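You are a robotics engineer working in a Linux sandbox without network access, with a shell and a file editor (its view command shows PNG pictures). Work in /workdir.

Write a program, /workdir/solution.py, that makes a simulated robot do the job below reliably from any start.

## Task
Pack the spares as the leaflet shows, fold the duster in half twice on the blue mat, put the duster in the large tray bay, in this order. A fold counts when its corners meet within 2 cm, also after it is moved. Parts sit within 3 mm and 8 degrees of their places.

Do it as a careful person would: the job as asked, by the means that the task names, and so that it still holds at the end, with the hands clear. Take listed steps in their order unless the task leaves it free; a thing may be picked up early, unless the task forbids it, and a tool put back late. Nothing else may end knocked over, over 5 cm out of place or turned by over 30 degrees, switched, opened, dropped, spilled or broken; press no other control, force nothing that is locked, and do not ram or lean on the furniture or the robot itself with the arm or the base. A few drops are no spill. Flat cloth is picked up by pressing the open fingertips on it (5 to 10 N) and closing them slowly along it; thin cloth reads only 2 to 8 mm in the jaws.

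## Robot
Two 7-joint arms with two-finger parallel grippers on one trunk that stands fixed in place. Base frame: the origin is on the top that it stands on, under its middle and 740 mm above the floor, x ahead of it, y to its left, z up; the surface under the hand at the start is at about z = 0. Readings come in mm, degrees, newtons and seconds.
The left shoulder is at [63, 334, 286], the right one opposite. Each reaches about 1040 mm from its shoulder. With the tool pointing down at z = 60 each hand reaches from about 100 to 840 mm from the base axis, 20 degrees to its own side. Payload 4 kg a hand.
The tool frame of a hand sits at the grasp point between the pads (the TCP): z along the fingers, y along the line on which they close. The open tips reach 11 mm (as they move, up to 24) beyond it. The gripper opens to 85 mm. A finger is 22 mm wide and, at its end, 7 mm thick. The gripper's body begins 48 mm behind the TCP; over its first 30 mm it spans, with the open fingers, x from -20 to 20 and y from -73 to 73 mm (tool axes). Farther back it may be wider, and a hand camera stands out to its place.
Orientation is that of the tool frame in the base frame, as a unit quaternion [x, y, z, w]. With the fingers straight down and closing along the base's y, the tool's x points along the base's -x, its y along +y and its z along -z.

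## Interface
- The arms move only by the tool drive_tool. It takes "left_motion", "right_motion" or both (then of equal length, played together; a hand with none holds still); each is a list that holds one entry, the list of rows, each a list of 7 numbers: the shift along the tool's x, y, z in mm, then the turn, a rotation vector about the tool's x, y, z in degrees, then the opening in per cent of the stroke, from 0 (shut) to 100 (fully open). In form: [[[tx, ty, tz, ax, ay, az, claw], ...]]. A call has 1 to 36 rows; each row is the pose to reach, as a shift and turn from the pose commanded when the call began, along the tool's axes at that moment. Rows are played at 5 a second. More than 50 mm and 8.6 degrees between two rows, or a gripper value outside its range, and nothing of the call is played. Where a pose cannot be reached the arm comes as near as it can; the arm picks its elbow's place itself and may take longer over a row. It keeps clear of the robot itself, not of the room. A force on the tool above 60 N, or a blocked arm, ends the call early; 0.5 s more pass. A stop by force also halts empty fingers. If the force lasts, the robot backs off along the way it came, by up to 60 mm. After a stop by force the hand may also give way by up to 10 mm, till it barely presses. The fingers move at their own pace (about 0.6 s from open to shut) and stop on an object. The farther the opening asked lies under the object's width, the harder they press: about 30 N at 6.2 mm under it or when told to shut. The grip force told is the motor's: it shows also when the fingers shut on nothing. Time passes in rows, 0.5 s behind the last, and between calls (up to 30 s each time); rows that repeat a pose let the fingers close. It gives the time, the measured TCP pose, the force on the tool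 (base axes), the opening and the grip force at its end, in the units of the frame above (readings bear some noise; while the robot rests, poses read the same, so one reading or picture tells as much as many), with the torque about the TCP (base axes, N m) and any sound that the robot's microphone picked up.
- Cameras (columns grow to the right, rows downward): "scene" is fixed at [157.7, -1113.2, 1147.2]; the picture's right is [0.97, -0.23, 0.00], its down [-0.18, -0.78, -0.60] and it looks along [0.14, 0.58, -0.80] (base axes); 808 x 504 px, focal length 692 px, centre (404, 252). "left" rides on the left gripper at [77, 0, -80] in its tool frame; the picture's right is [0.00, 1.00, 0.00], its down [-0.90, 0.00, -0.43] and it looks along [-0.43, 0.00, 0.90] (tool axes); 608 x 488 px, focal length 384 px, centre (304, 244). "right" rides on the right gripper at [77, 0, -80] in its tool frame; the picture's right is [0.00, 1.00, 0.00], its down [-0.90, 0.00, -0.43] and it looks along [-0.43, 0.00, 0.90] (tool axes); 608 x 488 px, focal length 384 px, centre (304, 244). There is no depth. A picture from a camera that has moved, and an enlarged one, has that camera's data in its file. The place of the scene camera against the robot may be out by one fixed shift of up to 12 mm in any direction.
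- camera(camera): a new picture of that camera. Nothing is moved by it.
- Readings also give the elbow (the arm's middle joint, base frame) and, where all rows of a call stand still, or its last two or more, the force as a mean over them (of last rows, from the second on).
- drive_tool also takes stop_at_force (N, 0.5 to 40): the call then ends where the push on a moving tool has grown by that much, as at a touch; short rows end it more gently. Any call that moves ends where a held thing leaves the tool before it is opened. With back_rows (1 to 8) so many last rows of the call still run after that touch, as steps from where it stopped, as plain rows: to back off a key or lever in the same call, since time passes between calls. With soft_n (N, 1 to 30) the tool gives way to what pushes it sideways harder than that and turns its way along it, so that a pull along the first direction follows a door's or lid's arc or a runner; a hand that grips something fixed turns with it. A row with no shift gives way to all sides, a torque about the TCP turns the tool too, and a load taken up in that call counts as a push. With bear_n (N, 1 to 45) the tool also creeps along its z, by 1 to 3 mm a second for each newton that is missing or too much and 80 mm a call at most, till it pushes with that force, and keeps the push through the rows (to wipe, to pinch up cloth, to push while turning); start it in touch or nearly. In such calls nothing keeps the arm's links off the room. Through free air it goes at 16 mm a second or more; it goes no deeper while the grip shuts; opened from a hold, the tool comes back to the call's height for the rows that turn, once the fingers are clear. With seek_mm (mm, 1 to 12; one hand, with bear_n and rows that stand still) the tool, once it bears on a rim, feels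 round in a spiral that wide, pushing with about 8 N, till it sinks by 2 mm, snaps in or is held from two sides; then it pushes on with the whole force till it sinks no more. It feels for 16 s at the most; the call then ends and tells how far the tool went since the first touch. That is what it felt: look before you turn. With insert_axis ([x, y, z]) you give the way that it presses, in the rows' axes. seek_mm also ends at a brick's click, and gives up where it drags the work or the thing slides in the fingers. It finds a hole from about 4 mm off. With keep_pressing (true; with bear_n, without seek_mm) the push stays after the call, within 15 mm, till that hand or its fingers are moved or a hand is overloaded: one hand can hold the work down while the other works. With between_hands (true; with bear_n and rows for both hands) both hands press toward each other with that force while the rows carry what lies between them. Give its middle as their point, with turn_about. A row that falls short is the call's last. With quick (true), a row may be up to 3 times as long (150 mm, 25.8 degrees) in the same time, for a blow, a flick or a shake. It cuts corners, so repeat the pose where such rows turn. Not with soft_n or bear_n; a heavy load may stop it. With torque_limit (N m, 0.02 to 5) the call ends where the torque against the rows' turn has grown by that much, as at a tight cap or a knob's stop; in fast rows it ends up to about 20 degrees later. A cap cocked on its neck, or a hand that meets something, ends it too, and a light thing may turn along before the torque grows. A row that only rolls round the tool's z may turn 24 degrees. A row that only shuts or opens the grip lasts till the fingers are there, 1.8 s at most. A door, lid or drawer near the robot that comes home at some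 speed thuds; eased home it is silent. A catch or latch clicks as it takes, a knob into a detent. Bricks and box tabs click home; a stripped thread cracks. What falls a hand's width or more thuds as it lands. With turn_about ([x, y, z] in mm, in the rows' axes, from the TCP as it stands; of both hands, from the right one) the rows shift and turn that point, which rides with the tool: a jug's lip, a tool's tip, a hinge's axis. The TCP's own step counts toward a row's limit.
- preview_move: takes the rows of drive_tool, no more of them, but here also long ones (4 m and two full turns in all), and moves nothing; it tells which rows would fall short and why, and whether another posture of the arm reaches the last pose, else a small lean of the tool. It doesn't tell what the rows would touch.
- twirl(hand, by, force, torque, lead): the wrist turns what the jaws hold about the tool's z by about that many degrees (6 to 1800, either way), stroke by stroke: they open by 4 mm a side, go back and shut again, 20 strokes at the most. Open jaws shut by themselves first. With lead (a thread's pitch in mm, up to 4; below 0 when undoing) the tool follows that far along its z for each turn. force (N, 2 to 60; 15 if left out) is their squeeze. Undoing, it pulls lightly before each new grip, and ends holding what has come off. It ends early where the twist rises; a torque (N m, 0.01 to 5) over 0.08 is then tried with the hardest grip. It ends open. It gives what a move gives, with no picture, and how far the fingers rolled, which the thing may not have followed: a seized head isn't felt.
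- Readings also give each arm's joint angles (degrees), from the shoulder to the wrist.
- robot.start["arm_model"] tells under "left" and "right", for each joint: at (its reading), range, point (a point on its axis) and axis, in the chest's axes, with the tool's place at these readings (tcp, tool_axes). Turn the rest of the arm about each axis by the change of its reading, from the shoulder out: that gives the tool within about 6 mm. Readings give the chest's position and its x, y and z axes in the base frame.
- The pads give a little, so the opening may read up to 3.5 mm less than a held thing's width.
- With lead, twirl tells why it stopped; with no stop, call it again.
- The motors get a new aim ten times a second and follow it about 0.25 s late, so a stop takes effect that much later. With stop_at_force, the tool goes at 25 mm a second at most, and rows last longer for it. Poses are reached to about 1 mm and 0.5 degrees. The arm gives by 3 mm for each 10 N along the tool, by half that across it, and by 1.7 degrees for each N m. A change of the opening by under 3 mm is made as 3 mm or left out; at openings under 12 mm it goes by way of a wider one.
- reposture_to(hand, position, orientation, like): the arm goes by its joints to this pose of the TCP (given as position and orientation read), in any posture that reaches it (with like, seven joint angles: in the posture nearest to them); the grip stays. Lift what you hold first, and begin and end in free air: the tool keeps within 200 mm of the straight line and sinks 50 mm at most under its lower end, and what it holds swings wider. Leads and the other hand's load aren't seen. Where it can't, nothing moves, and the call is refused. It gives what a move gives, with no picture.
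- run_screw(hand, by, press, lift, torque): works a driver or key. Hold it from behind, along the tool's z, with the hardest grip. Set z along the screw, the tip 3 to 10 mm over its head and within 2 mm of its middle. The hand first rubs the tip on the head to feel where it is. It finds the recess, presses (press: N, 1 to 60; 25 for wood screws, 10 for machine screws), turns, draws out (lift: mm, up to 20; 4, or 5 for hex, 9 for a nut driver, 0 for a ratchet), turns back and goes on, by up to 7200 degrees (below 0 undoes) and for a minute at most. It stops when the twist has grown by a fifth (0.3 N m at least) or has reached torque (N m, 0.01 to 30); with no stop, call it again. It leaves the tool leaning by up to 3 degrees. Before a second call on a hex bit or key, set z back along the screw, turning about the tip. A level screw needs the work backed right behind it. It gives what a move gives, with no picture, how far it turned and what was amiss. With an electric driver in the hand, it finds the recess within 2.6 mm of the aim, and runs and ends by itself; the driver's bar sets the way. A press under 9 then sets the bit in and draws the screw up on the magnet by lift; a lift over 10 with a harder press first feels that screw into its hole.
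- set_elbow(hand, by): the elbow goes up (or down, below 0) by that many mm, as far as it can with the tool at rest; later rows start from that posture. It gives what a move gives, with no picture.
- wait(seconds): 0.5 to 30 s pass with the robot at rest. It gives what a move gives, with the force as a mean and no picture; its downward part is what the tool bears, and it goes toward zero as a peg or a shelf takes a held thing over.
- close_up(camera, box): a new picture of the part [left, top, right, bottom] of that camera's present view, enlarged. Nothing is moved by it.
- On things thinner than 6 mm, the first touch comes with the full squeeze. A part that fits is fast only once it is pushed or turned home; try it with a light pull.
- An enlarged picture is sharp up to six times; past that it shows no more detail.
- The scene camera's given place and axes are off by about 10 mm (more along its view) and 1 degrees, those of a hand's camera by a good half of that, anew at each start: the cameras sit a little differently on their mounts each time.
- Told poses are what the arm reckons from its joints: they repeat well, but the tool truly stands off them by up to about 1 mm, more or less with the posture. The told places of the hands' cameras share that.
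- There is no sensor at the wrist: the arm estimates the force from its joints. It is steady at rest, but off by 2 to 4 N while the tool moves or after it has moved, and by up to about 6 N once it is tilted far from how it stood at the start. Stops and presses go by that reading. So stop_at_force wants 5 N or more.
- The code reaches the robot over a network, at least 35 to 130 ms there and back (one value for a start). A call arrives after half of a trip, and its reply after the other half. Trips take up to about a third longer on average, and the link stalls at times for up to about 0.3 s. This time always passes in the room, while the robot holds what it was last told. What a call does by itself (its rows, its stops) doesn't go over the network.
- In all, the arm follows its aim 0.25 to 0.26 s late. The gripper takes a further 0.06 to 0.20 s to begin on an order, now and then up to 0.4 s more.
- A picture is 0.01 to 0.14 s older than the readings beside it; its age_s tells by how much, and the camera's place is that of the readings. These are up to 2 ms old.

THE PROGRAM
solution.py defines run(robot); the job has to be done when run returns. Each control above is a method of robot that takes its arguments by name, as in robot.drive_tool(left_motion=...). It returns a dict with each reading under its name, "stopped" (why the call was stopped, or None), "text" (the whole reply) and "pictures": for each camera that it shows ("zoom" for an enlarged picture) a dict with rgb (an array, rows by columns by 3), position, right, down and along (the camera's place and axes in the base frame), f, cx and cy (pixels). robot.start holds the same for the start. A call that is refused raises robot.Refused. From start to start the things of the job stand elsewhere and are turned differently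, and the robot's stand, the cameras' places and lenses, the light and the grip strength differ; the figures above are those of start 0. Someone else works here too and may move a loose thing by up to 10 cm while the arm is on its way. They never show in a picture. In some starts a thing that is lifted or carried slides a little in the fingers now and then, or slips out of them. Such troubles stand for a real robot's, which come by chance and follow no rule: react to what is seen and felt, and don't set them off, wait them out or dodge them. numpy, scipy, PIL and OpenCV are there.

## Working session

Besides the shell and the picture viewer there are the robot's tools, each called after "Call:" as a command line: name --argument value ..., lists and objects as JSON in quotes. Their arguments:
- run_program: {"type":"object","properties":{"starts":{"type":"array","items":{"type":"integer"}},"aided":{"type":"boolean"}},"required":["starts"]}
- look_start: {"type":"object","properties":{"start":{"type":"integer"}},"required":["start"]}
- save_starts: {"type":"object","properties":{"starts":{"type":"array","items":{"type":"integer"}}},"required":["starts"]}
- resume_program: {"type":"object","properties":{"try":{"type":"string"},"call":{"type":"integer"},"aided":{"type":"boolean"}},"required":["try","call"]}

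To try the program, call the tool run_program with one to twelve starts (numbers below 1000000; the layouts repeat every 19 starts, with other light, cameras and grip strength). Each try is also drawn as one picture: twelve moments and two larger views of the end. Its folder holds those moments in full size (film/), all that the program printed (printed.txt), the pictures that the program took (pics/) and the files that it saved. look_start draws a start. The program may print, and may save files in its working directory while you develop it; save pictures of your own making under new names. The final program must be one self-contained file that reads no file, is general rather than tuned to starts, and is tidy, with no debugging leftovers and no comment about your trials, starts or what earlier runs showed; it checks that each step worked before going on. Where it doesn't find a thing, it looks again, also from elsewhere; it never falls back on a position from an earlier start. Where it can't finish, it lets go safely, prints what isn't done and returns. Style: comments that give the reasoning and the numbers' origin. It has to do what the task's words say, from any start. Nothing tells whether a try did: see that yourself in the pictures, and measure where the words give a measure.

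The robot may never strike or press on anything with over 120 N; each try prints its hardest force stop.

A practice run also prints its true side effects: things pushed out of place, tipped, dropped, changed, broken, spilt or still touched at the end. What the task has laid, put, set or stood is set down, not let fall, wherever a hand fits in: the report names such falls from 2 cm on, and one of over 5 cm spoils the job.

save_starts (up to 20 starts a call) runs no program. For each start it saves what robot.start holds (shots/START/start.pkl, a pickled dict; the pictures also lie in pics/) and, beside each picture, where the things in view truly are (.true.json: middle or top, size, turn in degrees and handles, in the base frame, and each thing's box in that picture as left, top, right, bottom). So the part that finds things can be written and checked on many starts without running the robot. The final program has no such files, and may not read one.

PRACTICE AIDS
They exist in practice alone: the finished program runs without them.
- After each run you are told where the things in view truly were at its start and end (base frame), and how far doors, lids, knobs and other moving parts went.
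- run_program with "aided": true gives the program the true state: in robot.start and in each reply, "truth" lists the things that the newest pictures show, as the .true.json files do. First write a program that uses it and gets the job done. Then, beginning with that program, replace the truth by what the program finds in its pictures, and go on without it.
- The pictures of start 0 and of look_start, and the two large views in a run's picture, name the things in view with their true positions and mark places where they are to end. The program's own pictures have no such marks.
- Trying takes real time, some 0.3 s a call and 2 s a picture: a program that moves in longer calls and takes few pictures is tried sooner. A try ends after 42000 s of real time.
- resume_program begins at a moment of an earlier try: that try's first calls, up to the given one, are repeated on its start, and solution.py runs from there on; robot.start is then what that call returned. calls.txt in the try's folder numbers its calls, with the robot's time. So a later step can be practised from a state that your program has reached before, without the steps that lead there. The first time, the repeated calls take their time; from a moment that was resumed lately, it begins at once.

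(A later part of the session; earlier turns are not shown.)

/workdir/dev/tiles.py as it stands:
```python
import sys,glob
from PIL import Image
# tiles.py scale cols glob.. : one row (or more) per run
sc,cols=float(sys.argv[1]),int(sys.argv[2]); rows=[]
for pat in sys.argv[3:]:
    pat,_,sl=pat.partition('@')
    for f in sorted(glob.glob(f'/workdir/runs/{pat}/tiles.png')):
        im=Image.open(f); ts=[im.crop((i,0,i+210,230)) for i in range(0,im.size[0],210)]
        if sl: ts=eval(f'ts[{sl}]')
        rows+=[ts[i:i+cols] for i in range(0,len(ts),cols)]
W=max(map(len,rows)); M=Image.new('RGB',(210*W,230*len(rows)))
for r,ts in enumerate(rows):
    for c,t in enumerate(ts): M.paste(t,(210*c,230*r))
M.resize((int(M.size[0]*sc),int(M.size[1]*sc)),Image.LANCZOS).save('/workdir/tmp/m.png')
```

Call:
run_program --starts '[0,1,2,4,5,7,9,14]' --aided true

```text
start 0: the program ran to its end; ended at 737 s after 606 calls; force stops 0; side effects: none; picture: runs/156_start0/film.png
truly, at the start (base frame, mm): spares tray middle [389.0, -438.0, 12.0], turned -45.0 degrees; red wire nozzle middle [608.0, -462.0, 23.0], turned -26.0 degrees; yellow wire nozzle middle [434.0, -600.0, 23.0], turned -18.0 degrees; green wire nozzle middle [576.0, -572.0, 23.0], turned -57.0 degrees; spare sensor middle [660.0, -409.0, 23.0], turned -68.0 degrees; oil dropper middle [600.0, -630.0, 37.0], turned -82.0 degrees; grease pot middle [521.0, -691.0, 16.0], turned -14.0 degrees; test wire spool middle [541.0, -516.0, 17.0], turned -57.0 degrees; fuse pack middle [497.0, -552.0, 16.0], turned -34.0 degrees; duster middle [184.0, -192.0, 23.0], its own corners [[86.0, -217.0, 16.0], [173.0, -241.0, 5.0], [193.0, -240.0, 18.0], [220.0, -118.0, 4.0]], 24% lying open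; blue mat top [159.0, -202.0, 3.0], turned -45.0 degrees; large tray bay top [344.0, -483.0, 4.0], turned -45.0 degrees; leaflet middle [567.0, -94.0, 133.0], turned -63.0 degrees
truly, at the end (base frame, mm): spares tray middle [390.0, -438.0, 12.0], turned -46.0 degrees; red wire nozzle middle [381.0, -334.0, 27.0], turned -31.0 degrees; yellow wire nozzle middle [418.0, -374.0, 27.0], turned -18.0 degrees; green wire nozzle middle [455.0, -412.0, 27.0], turned -57.0 degrees; spare sensor middle [493.0, -451.0, 27.0], turned -67.0 degrees; oil dropper middle [427.0, -290.0, 41.0], turned -81.0 degrees; grease pot middle [464.0, -328.0, 20.0], turned 133.0 degrees; test wire spool middle [502.0, -368.0, 21.0], turned -11.0 degrees; fuse pack middle [540.0, -407.0, 20.0], turned -47.0 degrees; duster middle [184.0, -192.0, 23.0], its own corners [[86.0, -217.0, 16.0], [173.0, -241.0, 5.0], [193.0, -240.0, 18.0], [220.0, -118.0, 4.0]], 24% lying open; blue mat top [159.0, -202.0, 3.0], turned -45.0 degrees; large tray bay top [344.0, -482.0, 4.0], turned -46.0 degrees
Not done: the spares are not packed, and the duster is not folded or put away (the fuse pack was not found).

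start 1: the program ran to its end; ended at 1434 s after 687 calls; force stops 0; side effects: none; picture: runs/156_start1/film.png
truly, at the start (base frame, mm): spares tray middle [354.0, -403.0, 12.0], turned -45.0 degrees; red wire nozzle middle [577.0, -396.0, 23.0], turned -83.0 degrees; yellow wire nozzle middle [415.0, -602.0, 23.0], turned -61.0 degrees; green wire nozzle middle [588.0, -547.0, 23.0], turned -43.0 degrees; spare sensor middle [564.0, -450.0, 23.0], turned -37.0 degrees; oil dropper middle [628.0, -462.0, 37.0], turned -27.0 degrees; grease pot middle [480.0, -595.0, 16.0], turned -67.0 degrees; test wire spool middle [499.0, -496.0, 17.0], turned -12.0 degrees; fuse pack middle [359.0, -629.0, 16.0], turned -25.0 degrees; duster middle [148.0, -157.0, 23.0], its own corners [[51.0, -182.0, 16.0], [137.0, -205.0, 5.0], [158.0, -205.0, 18.0], [185.0, -83.0, 4.0]], 24% lying open; blue mat top [124.0, -166.0, 3.0], turned -45.0 degrees; large tray bay top [309.0, -448.0, 4.0], turned -45.0 degrees; leaflet middle [586.0, -112.0, 133.0], turned -34.0 degrees
truly, at the end (base frame, mm): spares tray middle [354.0, -403.0, 12.0], turned -45.0 degrees; red wire nozzle middle [342.0, -298.0, 27.0], turned -83.0 degrees; yellow wire nozzle middle [381.0, -336.0, 27.0], turned -60.0 degrees; green wire nozzle middle [419.0, -375.0, 27.0], turned -42.0 degrees; spare sensor middle [458.0, -413.0, 27.0], turned -36.0 degrees; oil dropper middle [388.0, -253.0, 41.0], turned -27.0 degrees; grease pot middle [427.0, -291.0, 20.0], turned -43.0 degrees; test wire spool middle [465.0, -330.0, 21.0], turned -12.0 degrees; fuse pack middle [504.0, -367.0, 20.0], turned -45.0 degrees; duster middle [144.0, -51.0, 9.0], its own corners [[160.0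, 38.0, 10.0], [161.0, 20.0, 5.0], [130.0, 39.0, 8.0], [136.0, 44.0, 18.0]], 27% lying open; blue mat top [124.0, -166.0, 3.0], turned -45.0 degrees; large tray bay top [309.0, -447.0, 4.0], turned -45.0 degrees
Not done: the duster is not folded and put away (the duster does not lie in the bay with its corners together).

start 2: the program ran to its end; ended at 1155 s after 587 calls; force stops 0; side effects: none; picture: runs/156_start2/film.png
truly, at the start (base frame, mm): spares tray middle [389.0, -438.0, 12.0], turned -45.0 degrees; red wire nozzle middle [576.0, -645.0, 23.0], turned -29.0 degrees; yellow wire nozzle middle [417.0, -675.0, 23.0], turned -8.0 degrees; green wire nozzle middle [534.0, -682.0, 23.0], turned -29.0 degrees; spare sensor middle [573.0, -487.0, 23.0], turned -34.0 degrees; oil dropper middle [662.0, -529.0, 37.0], turned -29.0 degrees; grease pot middle [477.0, -666.0, 16.0], turned -54.0 degrees; test wire spool middle [530.0, -533.0, 17.0], turned -51.0 degrees; fuse pack middle [505.0, -614.0, 16.0], turned -10.0 degrees; duster middle [184.0, -192.0, 23.0], its own corners [[86.0, -217.0, 16.0], [173.0, -241.0, 5.0], [193.0, -240.0, 18.0], [220.0, -118.0, 4.0]], 24% lying open; large tray bay top [344.0, -483.0, 4.0], turned -45.0 degrees; leaflet middle [563.0, -163.0, 133.0], turned -52.0 degrees
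truly, at the end (base frame, mm): spares tray middle [386.0, -438.0, 12.0], turned -45.0 degrees; red wire nozzle middle [375.0, -334.0, 27.0], turned -30.0 degrees; yellow wire nozzle middle [413.0, -371.0, 27.0], turned -8.0 degrees; green wire nozzle middle [451.0, -410.0, 27.0], turned -29.0 degrees; spare sensor middle [490.0, -448.0, 27.0], turned -34.0 degrees; oil dropper middle [420.0, -288.0, 41.0], turned -30.0 degrees; grease pot middle [458.0, -326.0, 20.0], turned -44.0 degrees; test wire spool middle [496.0, -364.0, 21.0], turned -50.0 degrees; fuse pack middle [535.0, -402.0, 20.0], turned 135.0 degrees; duster middle [227.0, -106.0, 14.0], its own corners [[192.0, -142.0, 4.0], [185.0, -28.0, 4.0], [177.0, 0.0, 4.0], [369.0, -163.0, 4.0]], 34% lying open; blue mat top [159.0, -202.0, 3.0], turned -45.0 degrees; large tray bay top [342.0, -483.0, 4.0], turned -45.0 degrees; leaflet middle [563.0, -163.0, 133.0], turned -52.0 degrees
Not done: the duster is not folded and put away (the duster does not lie in the bay with its corners together).

start 4: the program ran to its end; ended at 436 s after 321 calls; force stops 0; side effects: none; picture: runs/156_start4/film.png
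truly, at the start (base frame, mm): spares tray middle [354.0, -403.0, 12.0], turned -45.0 degrees; red wire nozzle middle [575.0, -557.0, 23.0], turned -39.0 degrees; yellow wire nozzle middle [421.0, -592.0, 23.0], turned -28.0 degrees; green wire nozzle middle [384.0, -618.0, 23.0], turned -31.0 degrees; spare sensor middle [600.0, -439.0, 23.0], turned -41.0 degrees; oil dropper middle [596.0, -509.0, 37.0], turned -61.0 degrees; grease pot middle [436.0, -653.0, 16.0], turned -18.0 degrees; test wire spool middle [504.0, -490.0, 17.0], turned -46.0 degrees; fuse pack middle [447.0, -523.0, 16.0], turned -40.0 degrees; duster middle [148.0, -157.0, 23.0], its own corners [[51.0, -182.0, 16.0], [137.0, -205.0, 5.0], [158.0, -205.0, 18.0], [185.0, -83.0, 4.0]], 24% lying open; blue mat top [124.0, -166.0, 3.0], turned -45.0 degrees; large tray bay top [309.0, -448.0, 4.0], turned -45.0 degrees; leaflet middle [580.0, -166.0, 133.0], turned -54.0 degrees
truly, at the end (base frame, mm): spares tray middle [352.0, -406.0, 12.0], turned -46.0 degrees; red wire nozzle middle [342.0, -302.0, 27.0], turned -34.0 degrees; yellow wire nozzle middle [380.0, -340.0, 27.0], turned -29.0 degrees; green wire nozzle middle [417.0, -379.0, 27.0], turned -169.0 degrees; spare sensor middle [455.0, -419.0, 27.0], turned -39.0 degrees; oil dropper middle [389.0, -257.0, 41.0], turned -62.0 degrees; grease pot middle [426.0, -296.0, 20.0], turned 129.0 degrees; test wire spool middle [464.0, -335.0, 21.0], turned -47.0 degrees; fuse pack middle [502.0, -374.0, 20.0], turned -46.0 degrees; duster middle [148.0, -157.0, 23.0], its own corners [[51.0, -182.0, 16.0], [137.0, -205.0, 5.0], [158.0, -205.0, 18.0], [185.0, -83.0, 4.0]], 24% lying open; blue mat top [124.0, -166.0, 3.0], turned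 -45.0 degrees; large tray bay top [306.0, -449.0, 4.0], turned -46.0 degrees; leaflet middle [580.0, -166.0, 133.0], turned -54.0 degrees
Not done: the spares are not packed, and the duster is not folded or put away (the grease pot was not found).

start 5: the program ran to its end; ended at 1242 s after 609 calls; force stops 0; side effects: none; picture: runs/156_start5/film.png
truly, at the start (base frame, mm): spares tray middle [389.0, -438.0, 12.0], turned -45.0 degrees; red wire nozzle middle [598.0, -586.0, 23.0], turned -48.0 degrees; yellow wire nozzle middle [369.0, -655.0, 23.0], turned -57.0 degrees; green wire nozzle middle [518.0, -644.0, 23.0], turned -29.0 degrees; spare sensor middle [606.0, -453.0, 23.0], turned -54.0 degrees; oil dropper middle [685.0, -488.0, 37.0], turned -16.0 degrees; grease pot middle [466.0, -682.0, 16.0], turned -34.0 degrees; test wire spool middle [532.0, -559.0, 17.0], turned -41.0 degrees; fuse pack middle [566.0, -499.0, 16.0], turned -11.0 degrees; duster middle [184.0, -192.0, 23.0], its own corners [[86.0, -217.0, 16.0], [173.0, -241.0, 5.0], [193.0, -240.0, 18.0], [220.0, -118.0, 4.0]], 24% lying open; blue mat top [159.0, -201.0, 3.0], turned -45.0 degrees; large tray bay top [344.0, -483.0, 4.0], turned -45.0 degrees; leaflet middle [588.0, -138.0, 133.0], turned -33.0 degrees
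truly, at the end (base frame, mm): spares tray middle [396.0, -438.0, 12.0], turned -49.0 degrees; red wire nozzle middle [393.0, -333.0, 27.0], turned -48.0 degrees; yellow wire nozzle middle [428.0, -373.0, 27.0], turned -57.0 degrees; green wire nozzle middle [464.0, -414.0, 27.0], turned -29.0 degrees; spare sensor middle [500.0, -455.0, 27.0], turned -54.0 degrees; oil dropper middle [441.0, -292.0, 41.0], turned -16.0 degrees; grease pot middle [476.0, -332.0, 20.0], turned -47.0 degrees; test wire spool middle [511.0, -373.0, 21.0], turned -37.0 degrees; fuse pack middle [548.0, -413.0, 20.0], turned 131.0 degrees; duster middle [233.0, -159.0, 6.0], its own corners [[230.0, -352.0, 10.0], [66.0, -152.0, 4.0], [227.0, 13.0, 1.0], [413.0, -165.0, 1.0]], 89% lying open; blue mat top [159.0, -201.0, 3.0], turned -45.0 degrees; large tray bay top [349.0, -479.0, 4.0], turned -49.0 degrees
Not done: the duster is not folded and put away (the duster could not be spread flat).

start 7: the program ran to its end; ended at 634 s after 488 calls; force stops 0; side effects: none; picture: runs/156_start7/film.png
truly, at the start (base frame, mm): spares tray middle [354.0, -403.0, 12.0], turned -45.0 degrees; red wire nozzle middle [575.0, -561.0, 23.0], turned -18.0 degrees; yellow wire nozzle middle [359.0, -650.0, 23.0], turned -48.0 degrees; green wire nozzle middle [539.0, -516.0, 23.0], turned -22.0 degrees; spare sensor middle [571.0, -323.0, 23.0], turned -23.0 degrees; oil dropper middle [484.0, -583.0, 37.0], turned -52.0 degrees; grease pot middle [453.0, -638.0, 16.0], turned -64.0 degrees; test wire spool middle [504.0, -468.0, 17.0], turned -46.0 degrees; fuse pack middle [433.0, -551.0, 16.0], turned -58.0 degrees; duster middle [148.0, -157.0, 23.0],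 its own corners [[51.0, -182.0, 16.0], [137.0, -205.0, 5.0], [158.0, -205.0, 18.0], [185.0, -83.0, 4.0]], 24% lying open; blue mat top [124.0, -166.0, 3.0], turned -45.0 degrees; large tray bay top [309.0, -448.0, 4.0], turned -45.0 degrees; leaflet middle [614.0, -134.0, 133.0], turned -49.0 degrees
truly, at the end (base frame, mm): spares tray middle [353.0, -403.0, 12.0], turned -45.0 degrees; red wire nozzle middle [575.0, -561.0, 23.0], turned -18.0 degrees; yellow wire nozzle middle [278.0, -482.0, 13.0], turned 135.0 degrees; green wire nozzle middle [419.0, -377.0, 27.0], turned -22.0 degrees; spare sensor middle [457.0, -415.0, 27.0], turned -23.0 degrees; oil dropper middle [388.0, -254.0, 41.0], turned -53.0 degrees; grease pot middle [426.0, -292.0, 20.0], turned -45.0 degrees; test wire spool middle [464.0, -331.0, 21.0], turned -46.0 degrees; fuse pack middle [502.0, -369.0, 20.0], turned -45.0 degrees; duster middle [148.0, -157.0, 23.0], its own corners [[51.0, -182.0, 16.0], [137.0, -205.0, 5.0], [158.0, -205.0, 18.0], [185.0, -83.0, 4.0]], 24% lying open; blue mat top [124.0, -166.0, 3.0], turned -45.0 degrees; large tray bay top [309.0, -448.0, 4.0], turned -45.0 degrees
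Not done: the spares are not packed, and the duster is not folded or put away (the yellow nozzle could not be packed).

start 9: the program ran to its end; ended at 1938 s after 871 calls; force stops 0; side effects: none; picture: runs/156_start9/film.png
truly, at the start (base frame, mm): spares tray middle [354.0, -403.0, 12.0], turned -45.0 degrees; red wire nozzle middle [556.0, -579.0, 23.0], turned -59.0 degrees; yellow wire nozzle middle [342.0, -650.0, 23.0], turned -50.0 degrees; green wire nozzle middle [552.0, -517.0, 23.0], turned -19.0 degrees; spare sensor middle [527.0, -463.0, 23.0], turned -31.0 degrees; oil dropper middle [606.0, -474.0, 37.0], turned -43.0 degrees; grease pot middle [410.0, -589.0, 16.0], turned -84.0 degrees; test wire spool middle [490.0, -496.0, 17.0], turned -53.0 degrees; fuse pack middle [462.0, -541.0, 16.0], turned -55.0 degrees; duster middle [148.0, -157.0, 23.0], its own corners [[51.0, -182.0, 16.0], [137.0, -205.0, 5.0], [158.0, -205.0, 18.0], [185.0, -83.0, 4.0]], 24% lying open; blue mat top [124.0, -166.0, 3.0], turned -45.0 degrees; large tray bay top [309.0, -448.0, 4.0], turned -45.0 degrees; leaflet middle [575.0, -81.0, 133.0], turned -63.0 degrees
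truly, at the end (base frame, mm): spares tray middle [353.0, -402.0, 12.0], turned -45.0 degrees; red wire nozzle middle [342.0, -298.0, 27.0], turned -59.0 degrees; yellow wire nozzle middle [380.0, -336.0, 27.0], turned -51.0 degrees; green wire nozzle middle [418.0, -374.0, 27.0], turned -19.0 degrees; spare sensor middle [457.0, -412.0, 27.0], turned -31.0 degrees; oil dropper middle [388.0, -252.0, 41.0], turned -43.0 degrees; grease pot middle [425.0, -291.0, 20.0], turned -45.0 degrees; test wire spool middle [464.0, -329.0, 21.0], turned -3.0 degrees; fuse pack middle [502.0, -367.0, 20.0], turned -45.0 degrees; duster middle [211.0, -140.0, 6.0], its own corners [[211.0, 30.0, 22.0], [44.0, -150.0, 19.0], [216.0, -327.0, 4.0], [392.0, -131.0, 12.0]], 93% lying open; blue mat top [124.0, -166.0, 3.0], turned -45.0 degrees; large tray bay top [309.0, -447.0, 4.0], turned -45.0 degrees
Not done: the duster is not folded and put away (the duster could not be spread flat).

start 14: the program ran to its end; ended at 1837 s after 900 calls; force stops 0; side effects: none; picture: runs/156_start14/film.png
truly, at the start (base frame, mm): spares tray middle [354.0, -403.0, 12.0], turned -45.0 degrees; red wire nozzle middle [533.0, -618.0, 23.0], turned -32.0 degrees; yellow wire nozzle middle [360.0, -636.0, 23.0], turned -33.0 degrees; green wire nozzle middle [491.0, -592.0, 23.0], turned -45.0 degrees; spare sensor middle [532.0, -480.0, 23.0], turned -50.0 degrees; oil dropper middle [661.0, -452.0, 37.0], turned -53.0 degrees; grease pot middle [431.0, -642.0, 16.0], turned -54.0 degrees; test wire spool middle [595.0, -417.0, 17.0], turned -19.0 degrees; fuse pack middle [493.0, -501.0, 16.0], turned -59.0 degrees; duster middle [148.0, -157.0, 23.0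], its own corners [[51.0, -182.0, 16.0], [137.0, -205.0, 5.0], [158.0, -205.0, 18.0], [185.0, -83.0, 4.0]], 24% lying open; blue mat top [124.0, -166.0, 3.0], turned -45.0 degrees; large tray bay top [309.0, -448.0, 4.0], turned -45.0 degrees; leaflet middle [593.0, -137.0, 133.0], turned -58.0 degrees
truly, at the end (base frame, mm): spares tray middle [352.0, -411.0, 12.0], turned -46.0 degrees; red wire nozzle middle [343.0, -306.0, 27.0], turned -33.0 degrees; yellow wire nozzle middle [381.0, -346.0, 27.0], turned -34.0 degrees; green wire nozzle middle [419.0, -385.0, 27.0], turned -44.0 degrees; spare sensor middle [456.0, -424.0, 27.0], turned -50.0 degrees; oil dropper middle [389.0, -263.0, 41.0], turned 78.0 degrees; grease pot middle [426.0, -301.0, 20.0], turned -46.0 degrees; test wire spool middle [464.0, -339.0, 21.0], turned -19.0 degrees; fuse pack middle [502.0, -380.0, 20.0], turned -46.0 degrees; duster middle [211.0, -120.0, 6.0], its own corners [[357.0, -180.0, 4.0], [175.0, 16.0, 12.0], [143.0, 16.0, 19.0], [345.0, -161.0, 5.0]], 52% lying open; blue mat top [124.0, -166.0, 3.0], turned -45.0 degrees; large tray bay top [306.0, -455.0, 4.0], turned -46.0 degrees; leaflet middle [593.0, -137.0, 133.0], turned -58.0 degrees
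Not done: the duster is not folded and put away (the duster does not lie in the bay with its corners together).
```

```bash
cd /workdir; for s in 1 2 5 9 14; do echo "== $s"; grep -E "FLAT|REDO|measure|shift|shoved|held [0-9.]+ -?[0-9]+,|turned|APART|corner|gate| in [0-9]|no s" runs/156_start$s/log.txt | sed -E 's/  */ /g; s/\[ /[/g; s/ \]/]/g; s/([0-9][0-9])\.[0-9]*([] ])/\1\2/g; s/(measure \[[^]]*\]) \[[^]]*\] [0-9.]* True/\1/' | cut -c1-115; done
```

```text
== 1
[2] !! stopped in row 8 (left hand): the held thing left the tool; the commanded pose is now the measured one
[367] FLAT 650 140,-70,4 159,203,9 -104,226,1 -134,-44,5 |384
[383] measure [282 140 248 151] 137,129,11 125,164,4 -137,86,4 -81,13,4 |277
[383] REDO 692
[609] FLAT 1255 180,-51,10 161,224,1 -104,214,7 -96,-59,4 |388
[625] measure [279 137 275 135] 171,156,5 163,158,5 -106,154,21 -104,153,13 |277
[637] corner 0 [163 155] [168 154] 171,156,5 163,158,5 -106,156,18 -105,154,12 |277
[639] corner 1 [-106 154] [-107 152] 171,156,5 163,158,5 -106,156,18 -105,154,12 |277
[639] shift -3.92
[641] measure [279 136 274 135] 171,156,5 163,158,5 -106,156,18 -105,154,12 |277
[648] shoved 60 0.62 3.2 130,135,4 126,145,10 -101,157,19 -104,154,12 |235
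[650] held 3.2 -50,134,13 -58,150,23 -101,159,15 -104,155,10 |58
[653] turned -101,154,25 -113,156,16 -150,150,9 -105,156,4 |51
[674] corner 1 [-146 153] [-175 145] -161,157,12 -171,149,17 -150,150,5 -104,157,5 |68
[680] corner 1 [-62 109] [-146 149] -117,170,8 -138,160,18 -146,152,8 -104,159,4 |42
[686] measure [163 152 118 139] -118,171,10 -139,158,18 -140,150,8 -104,159,5 |37
[686] REDO 1431
== 2
[395] FLAT 704 153,-55,14 152,216,1 -113,212,1 -114,-63,6 |385
[403] !! stopped in row 6 (left hand): the held thing left the tool; the commanded pose is now the measured one
[412] measure [276 136 274 137] 160,158,4 165,160,6 -106,158,5 -108,157,4 |274
[424] corner 0 [165 158] [166 158] 162,158,4 166,160,5 -106,159,5 -108,157,4 |274
[426] corner 1 [-106 155] [-103 157] 162,158,4 166,160,5 -106,159,5 -108,157,4 |274
[426] shift -4.09
[428] measure [275 137 275 137] 162,158,4 166,160,5 -106,159,5 -108,157,4 |274
[435] shoved 59 1.22 4 124,153,12 127,155,10 -103,160,5 -108,157,4 |236
[437] held 3.6 -63,156,25 -56,155,23 -105,160,6 -108,157,4 |56
[440] turned -115,153,28 -161,149,16 -151,149,4 -108,157,4 |54
[461] corner 1 [-115 158] [-153 146] -118,160,25 -152,150,16 -151,149,4 -108,157,4 |46
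[467] corner 1 [-104 157] [-142 147] -106,160,25 -140,153,22 -144,150,4 -108,157,4 |45
[473] measure [162 139 140 140] -107,162,27 -140,155,16 -141,152,4 -108,157,4 |42
[473] REDO 876
[571] FLAT 1114 149,-79,7 151,196,3 -118,198,2 -114,-63,13 |384
[579] !! stopped in row 4 (right hand): the held thing left the tool; the commanded pose is now the measured one
[586] measure [271 169 248 58] -21,67,4 119,177,4 -132,157,4 -106,143,4 |252
[586] REDO 1152
== 5
== 9
[391] !! stopped in row 7 (right hand): the held thing left the tool; the commanded pose is now the measured one
[427] FLAT 816 155,-61,15 136,210,7 -133,192,2 -105,-68,4 |384
[443] measure [275 138 278 133] 169,148,4 164,148,16 -104,159,8 -96,147,11 |274
[455] corner 0 [164 148] [170 149] 169,148,4 162,150,14 -105,158,6 -95,145,8 |275
[457] corner 1 [-101 159] [-102 159] 169,148,4 162,150,14 -105,158,6 -95,145,8 |275
[457] shift -4.62
[459] measure [275 138 278 133] 169,148,4 162,150,14 -105,158,6 -95,145,8 |275
[466] shoved 59 1.12 7.2 145,133,6 133,144,25 -102,159,6 -95,145,9 |248
[470] shoved 68 1.12 4.8 127,127,12 120,141,18 -103,159,6 -96,145,9 |232
[472] held 2.8 -41,146,25 -53,149,29 -103,158,7 -96,145,9 |67
[475] turned -109,155,27 -147,154,13 -156,148,4 -96,144,5 |60
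[496] corner 1 [-112 164] [-152 149] -115,161,25 -148,153,13 -155,147,4 -96,144,5 |59
[502] corner 1 [-101 159] [-151 148] -101,160,27 -142,154,11 -154,147,4 -96,144,6 |59
[508] measure [171 142 131 137] -99,162,26 -137,155,11 -149,148,4 -95,144,5 |56
[508] REDO 994
[671] !! stopped in row 3 (right hand): the held thing left the tool; the commanded pose is now the measured one
== 14
[44] !! stopped in row 9 (right hand): the held thing left the tool; the commanded pose is now the measured one
[62] !! stopped in row 7 (right hand): the held thing left the tool; the commanded pose is now the measured one
[80] !! stopped in row 6 (right hand): the held thing left the tool; the commanded pose is now the measured one
[522] FLAT 901 144,-73,5 164,198,10 -104,216,12 -129,-51,4 |384
[538] measure [273 135 278 137] 162,155,9 164,157,15 -100,147,31 -109,142,19 |273
[550] corner 0 [162 158] [164 157] 162,155,7 166,157,13 -107,152,16 -109,152,8 |275
[552] corner 1 [-108 153] [-109 151] 162,155,7 166,157,13 -107,152,16 -109,152,8 |275
[552] shift -0.56
[554] measure [273 135 278 138] 162,155,7 166,157,13 -107,152,16 -109,152,8 |275
[561] shoved 63 1.42 3.2 125,153,4 125,144,22 -104,152,17 -109,152,8 |235
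[563] held 3.2 -51,158,15 -62,147,36 -104,151,18 -110,151,8 |59
[566] turned -98,158,25 -141,150,33 -153,146,11 -111,152,4 |58
[587] corner 1 [-150 152] [-167 149] -149,161,16 -172,147,5 -155,148,7 -111,152,4 |61
[593] corner 1 [-112 163] [-141 161] -111,165,12 -139,162,15 -142,149,12 -110,153,4 |35
[599] corner 1 [-112 161] [-140 160] -111,163,12 -139,161,15 -141,149,12 -110,153,4 |34
[609] measure [152 138 145 140] -109,162,11 -136,161,15 -140,145,14 -110,153,4 |36
[611] corner 1 [-87 116] [-136 160] -109,162,11 -136,161,15 -140,145,14 -110,153,4 |36
[611] APART left 65 67 -109,162,11 -136,161,15 -140,145,14 -110,153,4 |36
[611] REDO 1101
[709] !! stopped in row 4 (right hand): the held thing left the tool; the commanded pose is now the measured one
[882] FLAT 1788 152,-59,18 147,209,1 -121,212,7 -113,-55,4 |384
[898] measure [288 142 279 133] 175,153,4 153,158,5 -115,141,19 -92,163,12 |291
[898] REDO 1830
```

```bash
cd /workdir; for s in 1 2 5 9 14; do echo "== $s: $(grep -E '^\[[0-9]+\]  (drag|pair|FLAT|REDO|MISPL)|smoothed|singly' runs/156_start$s/log.txt | awk '{printf "%s%s ", substr($2,1,4), ($2=="FLAT"?$3:"")}' | cut -c1-300)"; done; for s in 0 4 7; do echo "== $s"; grep -E "[A-Z]{3}|down|blocked|width" runs/156_start$s/log.txt | sed -E 's/  */ /g' | cut -c1-130 | tail -22; done
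```

```text
== 1: MISP drag pair pair pair pair FLAT650 REDO pair pair pair pair pair pair pair pair pair FLAT1255 smoo REDO 
== 2: MISP drag pair pair drag pair pair FLAT704 smoo REDO drag drag drag pair FLAT1114 REDO 
== 5: MISP drag drag pair pair pair pair pair smoo pair pair smoo smoo pair pair drag drag pair 
== 9: MISP drag drag pair pair smoo pair pair pair pair pair FLAT816 smoo REDO drag drag drag drag drag pair pair sing pair drag drag drag pair pair pair 
== 14: MISP drag pair pair pair pair smoo pair pair FLAT901 smoo REDO drag drag pair pair sing pair pair pair pair smoo smoo smoo pair pair FLAT1788 REDO 
== 0
[467] FOUND fuse pack [ 28.9 124.1] 36.52 axis [ -0. 0. -10.] 0.02
[475] FOUND fuse pack [ 18.4 261.9] 71.45 axis [ 0. -1. -10.] 0.63
[477] LAY fuse pack 2.38 [ 18.6 260.6] 53.51 206.03 22.83 36.83
[482] width 17.9 0.1
[486] TRAY? fuse pack
[490] TRAY? fuse pack
[502] FOUND fuse pack [-100.4 65.4] 33.03 axis [ -0. 0. -10.] 0.09
[508] FOUND fuse pack [103.5 156.3] 15 axis [-4. 9. -0.] 0
[514] FOUND fuse pack [ 85.5 136.2] 36.03 axis [ 0. 0. -10.] 0.15
[522] FOUND fuse pack [ 67.5 168.2] 50.62 axis [ -0. 0. -10.] 0.2
[528] FOUND fuse pack [102.5 147.8] 0.68 axis [-0. 0. 10.] 0.25
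[534] FOUND fuse pack [ 96.6 135.8] 0.69 axis [-0. -0. 10.] 0.29
[542] FOUND fuse pack [-94.1 152.4] 34.63 axis [ 0. -0. -10.] 0.29
[548] FOUND fuse pack [-103.7 140.3] 0.71 axis [ 0. 0. 10.] 0.16
[554] FOUND fuse pack [-116.8 -39.5] 5.97 axis [ 1. 0. 10.] 0.12
[562] FOUND fuse pack [ 24.2 126.5] 36.96 axis [ -0. 0. -10.] 0.02
[570] FOUND fuse pack [ 42.4 178.8] 13.01 axis [ 0. 0. 10.] 0.2
[576] FOUND fuse pack [104.9 147.2] 5.11 axis [ 0. -1. 10.] 0.32
[582] FOUND fuse pack [ 34.6 151.4] 37.56 axis [ -0. 0. -10.] 0.12
[590] FOUND fuse pack [105.3 76.2] 42.16 axis [ -1. -0. -10.] 0.19
[598] FOUND fuse pack [-90.5 152.9] 36.83 axis [ -0. -0. -10.] 0.2
[604] FOUND fuse pack [-93.2 129.2] 56.69 axis [ 0. 1. -10.] 0.14
== 4
[44] down oil dropper -0.1 [-1.1 0.4 0.6]
[66] down grease pot 0.2 [1.6 0.9 1.8]
[84] down test wire spool 1.4 [0.3 1.2 2.3]
[103] down fuse pack -0.6 [-1.4 1.4 6.8]
[123] down spare sensor 13.8 [1.6 0.1 0.1]
[144] LOST green nozzle [ 159.9 -122.5]
[157] FOUND green nozzle [ 159.9 -139. ] 9.48 axis [-8. -6. 0.] 0.86
[157] LAY green nozzle 2.96 [ 145.4 -151.4] 5.81 175.51 18.45 32.45
[162] width 17.5 17.5
[165] set down 0.64
[180] FOUND green nozzle [ 0.3 -137.3] 13.23 axis [-0. 10. 1.] 0.85
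[180] TIP green nozzle 3 [ 0.1 -118.3] 10.55 225.78 18.38 32.38
[184] width 17.5 17.3
[187] set down 0.97
[203] FOUND green nozzle [ 0.7 -20.1] 4 axis [-0. 0. 10.] 0.73
[220] down green nozzle -0.2 [-0.3 1.5 1.1]
[242] down yellow nozzle -0.1 [0.7 1.4 1.7]
[264] down red nozzle -0.2 [0.4 1.8 0.7]
[284] MISPLACED ['grease pot']
[298] FOUND grease pot [-34. 167.2] 22.53 axis [ 1. -10. 0.] 0.14
[304] FOUND grease pot [-25.9 128.2] 4.29 axis [ 0. 0. 10.] 0.17
[310] FOUND grease pot [-17.8 166.8] 23.04 axis [ -2. -10. 0.] 0.14
== 7
[329] width 14.4 0
[343] FOUND yellow nozzle [ 1.9 -117.5] 4.52 axis [ 1. -0. 10.] 0.6
[345] LAY yellow nozzle 2.33 [ 3. -117.5] 21.5 45.29 19.76 33.76
[349] width 14.8 0.1
[363] FOUND yellow nozzle [ 3.3 -115.4] 3.05 axis [ 0. -0. 10.] 0.6
[365] LAY yellow nozzle 2.25 [ 3.7 -115.4] 18.05 75.29 19 43
[370] width 14.4 1.7
[384] FOUND yellow nozzle [ 2.9 -113.9] 3.46 axis [ 0. 0. 10.] 0.53
[386] LAY yellow nozzle 1.99 [ 3. -113.9] 21.5 45.29 18.3 32.3
[392] width 13.3 0.1
[406] FOUND yellow nozzle [ 5.1 -115.1] 4.1 axis [ 0. -0. 10.] 0.49
[408] LAY yellow nozzle 1.9 [ 5.6 -115.3] 25.5 45.29 19.55 33.55
[414] width 14.8 0.1
[428] FOUND yellow nozzle [ 5. -114.8] 4.28 axis [ 0. -0. 10.] 0.49
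[430] LAY yellow nozzle 1.75 [ 5.7 -115.2] 29.25 45.29 19.8 33.8
[436] width 14.8 0.1
[450] FOUND yellow nozzle [ 4.9 -114. ] 4.2 axis [ 0. -0. 10.] 0.48
[452] LAY yellow nozzle 1.65 [ 5.2 -114.2] 9.48 45.29 19.02 33.02
[457] width 17.6 19.5
[460] set down 0.1
[475] FOUND yellow nozzle [ 3.3 -113.9] 4.22 axis [ 0. 0. 10.] 0.53
[485] MISSED yellow nozzle None
```

```bash
cd /workdir; python3 dev/tiles.py 0.62 12 '156_start5@4:28' '156_start1@2:26' '156_start9@4:16' '156_start14@2:14'
```

```text
(no output)
```

View /workdir/tmp/m.png

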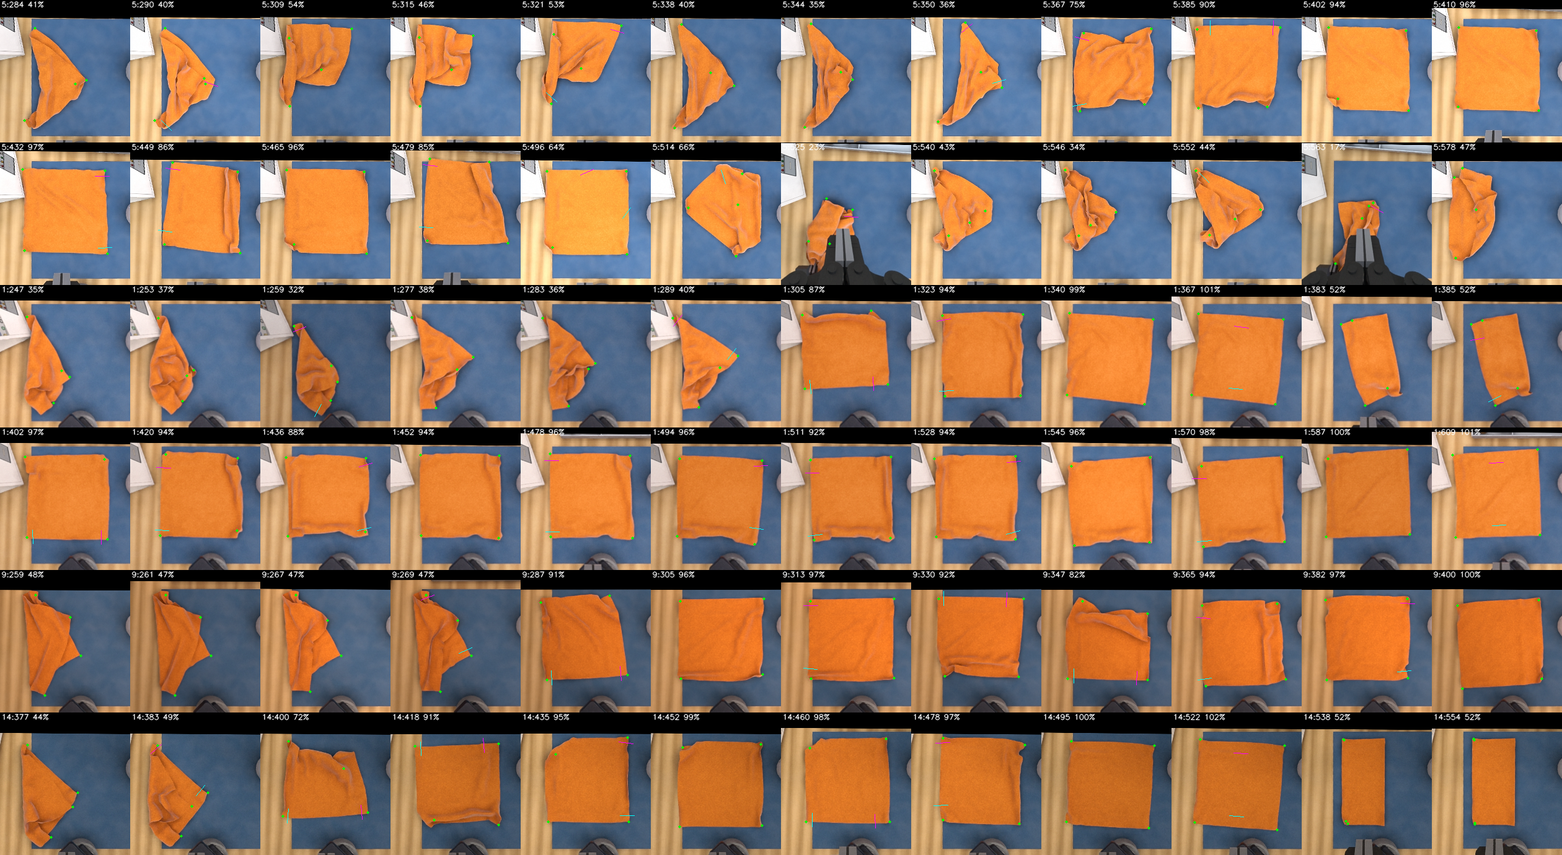

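```bash
cd /workdir; cat > dev/lays.py <<'E'
import re,glob,sys,numpy as np
rows=[]
for pat in sys.argv[1:]:
  for f in sorted(glob.glob(f'runs/{pat}/log.txt')):
    L=open(f).read().split('\n'); area=0; pend=None
    for l in L:
        n=[float(x) for x in re.findall(r'-?\d+\.?\d*',l)][1:]
        if ' truth ' in l: T=np.array(n[:12]).reshape(4,3)
        if ' flat?' in l:
            if pend:
                o=np.argsort(T[:,1]); ok=all(abs(np.array(n[1:5])-270)<13) and n[0]>.9
                rows.append((f.split('/')[1][:3],pend,f"{f.split('/')[1][9:]:>2} {area:.2f}>{n[0]:.2f} sides {n[2]:.0f},{n[4]:.0f} sh {max(n[5:9]):.0f} v {T[o[:2],1].mean():.0f}..{T[o[2:],1].mean():.0f}",ok and max(n[5:10])<12,ok,n[0],(n[2]+n[4])/2,T[o[:2],1].mean(),T[o[2:],1].mean())); pend=None
            area=n[0]
        if '  pair' in l and area>.85:
            lv,rv=n[6],n[8]; pend='far' if min(lv,rv)>130 else 'near' if max(lv,rv)<20 else 'side'
for key in sorted({r[:2] for r in rows}):
    R=[r for r in rows if r[:2]==key]; a=np.array([r[5:] for r in R])
    print(key,len(R),'clean',sum(r[3] for r in R),'square',sum(r[4] for r in R),'median area,len,near,far',np.median(a,axis=0).round(2), 'lens',np.sort(a[:,1]).round().astype(int))
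E
python3 dev/lays.py '143_*' '156_*'; grep -B3 -A12 "MISPLACED" runs/156_start0/log.txt | grep -E "MISPL|fuse|grease" | head -8 | cut -c1-120; grep "in seat fuse" runs/156_start0/log.txt | head -5;  grep "in seat grease" runs/156_start4/log.txt; grep -E "refit|TRAY" runs/156_start0/log.txt | head -14 | cut -c1-100
```

```text
('143', 'far') 11 clean 4 square 9 median area,len,near,far [  0.99 272.1  -60.5  204.5 ] lens [262 265 265 266 267 272 272 273 273 273 274]
('143', 'near') 6 clean 1 square 3 median area,len,near,far [  0.99 262.95 -56.5  194.5 ] lens [257 258 258 267 268 271]
('143', 'side') 3 clean 0 square 0 median area,len,near,far [  0.96 266.1  -55.   192.5 ] lens [266 266 271]
('156', 'far') 13 clean 4 square 6 median area,len,near,far [  0.96 266.9  -52.5  205.5 ] lens [173 257 259 266 267 267 267 267 268 268 270 270 270]
('156', 'near') 8 clean 2 square 5 median area,len,near,far [  0.95 263.47 -60.   190.75] lens [234 251 259 260 267 268 270 272]
('156', 'side') 8 clean 0 square 2 median area,len,near,far [  0.94 266.1  -56.   188.  ] lens [253 257 258 265 267 267 268 270]
[354]  MISPLACED ['fuse pack']
[356]   TRAY? fuse pack
[360]   TRAY? fuse pack
[364]   in seat fuse pack [3.3 0.1] -46.59 0.82
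[372]   FOUND fuse pack [  2.9 -40.6] 38.19 axis [ -0.   0. -10.] 0
[378]   FOUND fuse pack [105.  129.9] 4.76 axis [ 1.  0. 10.] 0.3
[386]   FOUND fuse pack [ 25.5 232. ] 12.79 axis [-1. 10. -0.] 1
[388]   LAY fuse pack 3 [ 23.1 250.8] 7.94 49.18 36.7 50.7
[131]   in seat fuse pack [-2.4 -2.3] -49.62 0.17
[159]   in seat fuse pack [2.6 2.7] -43.22 0.17
[227]   in seat fuse pack [-1.4 -0.3] -52.8 0.82
[231]   in seat fuse pack [-1.  -0.9] -47.56 0.79
[354]   in seat fuse pack [-0.  -0.3] -55.53 0.79
[70]   in seat grease pot [-1.   0.2] -50.28 0.9
[284]   in seat grease pot [-0.1  0.6] -51.92 0.9
[288]   in seat grease pot [ 0.1 -0.7] -51.62 0.89
[32]   refit oil dropper [-0.8  0.4] [0.  0.7 0.2]
[52]   refit grease pot [0.3 0.5] [-0.1  0.1 -0.2]
[64]   refit grease pot [ 0.2 -0.3] [-0.1  0.1 -0.2]
[96]   refit test wire spool [-0.4  0.8] [0.1 0.4 0.6]
[118]   refit fuse pack [ 2.9 -4.1] [-1.4]
[129]   refit fuse pack [0.2 0.1] [-0.8]
[157]   refit fuse pack [-0.1 -0.2] [-0.3]
[229]   refit spare sensor [-0.1  0.6] []
[233]   refit spare sensor [-0.2 -0.7] []
[253]   refit green nozzle [-1.2  0.6] []
[275]   refit yellow nozzle [ 0.4 -0.3] []
[286]   refit yellow nozzle [-0.2 -0.2] []
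[320]   refit red nozzle [-0. -0.] []
[356]   TRAY? fuse pack
```

```bash
cd /workdir; sed -n 5,98p dev/src/b_see.py; cat dev/replay.py | head -40; grep -nE "yellow" runs/156_start7/log.txt | grep -E "[A-Z]{3}" | head -6 | cut -c1-120; sed -n '336,344p' runs/156_start7/calls.txt | cut -c1-100; ls runs/156_start7/pics | grep png | sed -n '40,75p' | tr '\n' ' '
```

```text
def soft(margin, width):
    return np.clip(0.5 + margin / width, 0, 1).astype(np.float32)


class View:
    """A hand camera's picture with its corrected pose and white-balanced colour ratios."""

    def __init__(self, picture, mount=np.zeros(6), white=np.ones(3)):
        self.rgb = np.asarray(picture["rgb"], np.float32)
        self.f = picture["f"]
        self.middle = np.array([picture["cx"], picture["cy"]]) - 0.5
        axes = np.array([picture[k] for k in ("right", "down", "along")], float).T
        self.told = np.array(picture["position"], float), Rotation.from_matrix(axes).as_matrix()
        self.set_mount(mount)
        self.set_white(white)

    def set_mount(self, mount):
        place, axes = self.told
        self.place = place + axes @ mount[:3]
        self.axes = axes @ Rotation.from_rotvec(mount[3:], degrees=True).as_matrix()

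    def set_white(self, white):
        # Log ratios don't change with exposure or shade; the 6 counts tame the grain in the dark.
        logs = np.log(cv2.GaussianBlur(self.rgb, (0, 0), 0.7) / np.float32(white) + 6)
        self.rg, self.bg = logs[..., 0] - logs[..., 1], logs[..., 2] - logs[..., 1]
        self.light = logs[..., 1]
        self.maps = {}

    def project(self, points):
        q = (np.asarray(points, float) - self.place) @ self.axes
        return q[..., :2] / np.maximum(q[..., 2:], 1.0) * self.f + self.middle

    def hit(self, pixels, z):
        """Where the rays of these pixels meet the level z."""
        n = (np.asarray(pixels, float) - self.middle) / self.f
        rays = np.concatenate([n, np.ones_like(n[..., :1])], -1) @ self.axes.T
        return self.place + rays * ((z - self.place[2]) / np.minimum(rays[..., 2:], -1e-3))

    def plan(self, image, frame, z, half, step, outside=0.0):
        """`image` redrawn as a map of the level z: index [i, j] is (u, v) = (i, j) * step - half."""
        g = np.arange(-half, half + step / 2, step)
        px = self.project(frame(g[:, None], g[None, :], z)).astype(np.float32)
        return cv2.remap(image, px[..., 0], px[..., 1], cv2.INTER_LINEAR, borderValue=outside)

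    def colour(self, name):
        """How much each pixel has that colour, 0 to 1. The limits lie midway between the colour
        and what surrounds it: wood has rg 0.23 and bg -0.39, the tray 0 and 0, the mat -0.28 and 0.24."""
        if name not in self.maps:
            rg, bg = self.rg, self.bg
            rule = {
                "red": lambda: soft(rg - 0.6, 0.4) * soft(bg + 0.55, 0.15),
                "green": lambda: soft(-0.22 - rg, 0.4) * soft(-0.18 - bg, 0.15),
                "blue": lambda: soft(bg - 0.3, 0.35),
                "yellow": lambda: soft(-0.74 - bg, 0.45) * soft(0.36 - rg, 0.1),
                "amber": lambda: soft(rg - bg - 0.95, 0.4) * soft(0.56 - rg, 0.1) * soft(rg - 0.2, 0.1),
                "copper": lambda: soft(rg - 0.5, 0.2) * soft(-0.5 - bg, 0.3),
                "brown": lambda: soft(rg - 0.17, 0.25) * soft(-0.3 - self.shade(), 0.2),
                "black": lambda: soft(-0.9 - self.shade(), 0.35) * soft(0.3 - abs(rg), 0.15) * soft(0.4 - abs(bg), 0.2),
                # Steel and white plastic: the tray, which sets the white balance, is 0.12 bluer than they are.
                "plain": lambda: np.maximum(self.colour("bright") * soft(rg - bg - 0.01, 0.04), soft(0.5 - rg + bg, 0.15)
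                                            * soft(cv2.GaussianBlur(rg - bg, (0, 0), 1.5) - 0.06, 0.06) * soft(self.shade() + 1, 0.3)),
                "white": lambda: self.pale(0.19) * soft(self.shade() + 0.14, 0.15),
                "bright": lambda: self.pale(0.19) * soft(self.shade() - 0.1, 0.1),
                "wood": lambda: soft(0.11 - abs(rg - 0.24), 0.04) * soft(0.16 - abs(bg + 0.42), 0.06),
                "mat": lambda: soft(bg - rg - 0.1, 0.5),
                "orange": lambda: soft(rg - 0.42, 0.2) * soft(rg - bg - 0.7, 0.2),   # the duster has rg 0.6, bg -1
            }
            self.maps[name] = rule[name]()
        return self.maps[name]

    def pale(self, limit):
        return soft(limit - abs(self.bg), 0.2) * soft(limit - 0.02 - abs(self.rg), 0.1)

    def shade(self):
        """Log lightness against the tray's floor (wood is 0.22 darker), as the exposure changes with the view."""
        if "shade" not in self.maps:
            grey = (abs(self.rg) < 0.03) & (abs(self.bg) < 0.04) & (self.light > np.median(self.light) - 0.3)
            wood = self.colour("wood") > 0.5
            level = np.percentile(self.light[grey], 70) if grey.mean() > 0.08 else \
                np.median(self.light[wood]) + 0.22 if wood.mean() > 0.02 else np.median(self.light)
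            self.maps["shade"] = self.light - level
        return self.maps["shade"]

    def outline(self, centre, size, band, yaw=0.0):
        """Pixel outline of an upright cylinder (equal sizes) or box between two heights."""
        if size[0] == size[1]:
            a = np.linspace(0, 2 * np.pi, 40, endpoint=False)
            u, v = np.cos(a), np.sin(a)
        else:
            u, v = np.array([1, 1, -1, -1]), np.array([1, -1, -1, 1])
        frame = Frame(centre, yaw)
        rims = [frame(u * size[0] / 2, v * size[1] / 2, z) for z in band]
        return cv2.convexHull(self.project(np.concatenate(rims)).astype(np.float32))[:, 0]

import sys,glob,json,os,re,pickle; sys.path.insert(0,'/workdir/dev')
import numpy as np, cv2, main
from main import *
from PIL import Image
np.set_printoptions(precision=1,suppress=True,linewidth=170)
def pic(f):
    d=json.load(open(f[:-4]+'.json')); d=d.get('camera',d) if isinstance(d.get('camera'),dict) else d
    d['rgb']=np.array(Image.open(f).convert('RGB')); return d
class Run:
    def __init__(s,name):
        s.dir='/workdir/runs/'+name; s.files=sorted(glob.glob(s.dir+'/pics/*.png'),key=lambda f:int(os.path.basename(f).split('_')[0]))
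        s.files=[f for f in s.files if '/000_' not in f]
        b=s.b=Bench.__new__(Bench); b.mount={h:np.zeros(6) for h in HANDS}; b.white={h:np.ones(3) for h in HANDS}
        if os.path.exists(s.dir+'/bench.pkl'):
            d=pickle.load(open(s.dir+'/bench.pkl','rb')); b.mount,b.white=d['mount'],d['white']; b.tray=Frame(*d['tray']); b.mat=d.get('mat') and Frame(*d['mat'])
        else:
            it=iter(s.files); b.look=lambda hand,pose=None: View(pic(next(it)),b.mount[hand],b.white[hand]); b.park=lambda h:None
            b.get_bearings()
        s.nums=[int(l.split()[0]) for l in open(s.dir+'/calls.txt') if 'camera' in l or 'close_up' in l][-len(s.files):]
    def view(s,n):
        f=s.files[s.nums.index(n)]; h='left' if 'left' in f[-9:] else 'right'
        return View(pic(f),s.b.mount[h],s.b.white[h])
def sheet(ims,cols,out='/workdir/tmp/m.png',size=None):
    ims=[np.clip(i,0,255).astype(np.uint8) for i in ims]; ims=[np.dstack([i]*3) if i.ndim==2 else i for i in ims]
    size=size or ims[0].shape[1::-1]; ims=[cv2.resize(i,size,interpolation=cv2.INTER_AREA) for i in ims]
    while len(ims)%cols: ims.append(0*ims[0])
    Image.fromarray(np.vstack([np.hstack(ims[i:i+cols]) for i in range(0,len(ims),cols)])).save(out)
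69:[236]   LOST yellow nozzle [ 168.3 -166.3]
72:[249]   FOUND yellow nozzle [ 167.7 -186.4] 9.34 axis [-5. -9.  0.] 0.67
73:[249]   LAY yellow nozzle 3 [ 158.4 -203. ] 5.95 195.84 18.31 32.31
78:[272]   FOUND yellow nozzle [   3.8 -115.4] 3.61 axis [ 0.  0. 10.] 0.59
82:[283]   MISSED yellow nozzle None
85:[296]   FOUND yellow nozzle [   2.9 -116.6] 4.38 axis [ 1.  0. 10.] 0.56
336 430.1 s drive_tool
337 430.2 s camera
338 432.1 s drive_tool
339 432.2 s camera
340 434.0 s drive_tool
341 434.1 s camera
342 435.8 s drive_tool
343 435.9 s camera
344 438.1 s drive_tool
128_right.png 138_right.png 140_right.png 142_right.png 144_right.png 152_right.png 161_right.png 163_right.png 166_right.png 168_right.png 170_right.png 172_right.png 174_right.png 177_right.png 179_right.png 181_right.png 183_right.png 185_right.png 188_right.png 190_right.png 192_right.png 194_right.png 196_right.png 199_right.png 201_right.png 212_right.png 214_right.png 216_right.png 218_right.png 220_right.png 226_right.png 236_right.png 238_right.png 240_right.png 242_right.png 247_right.png 
```

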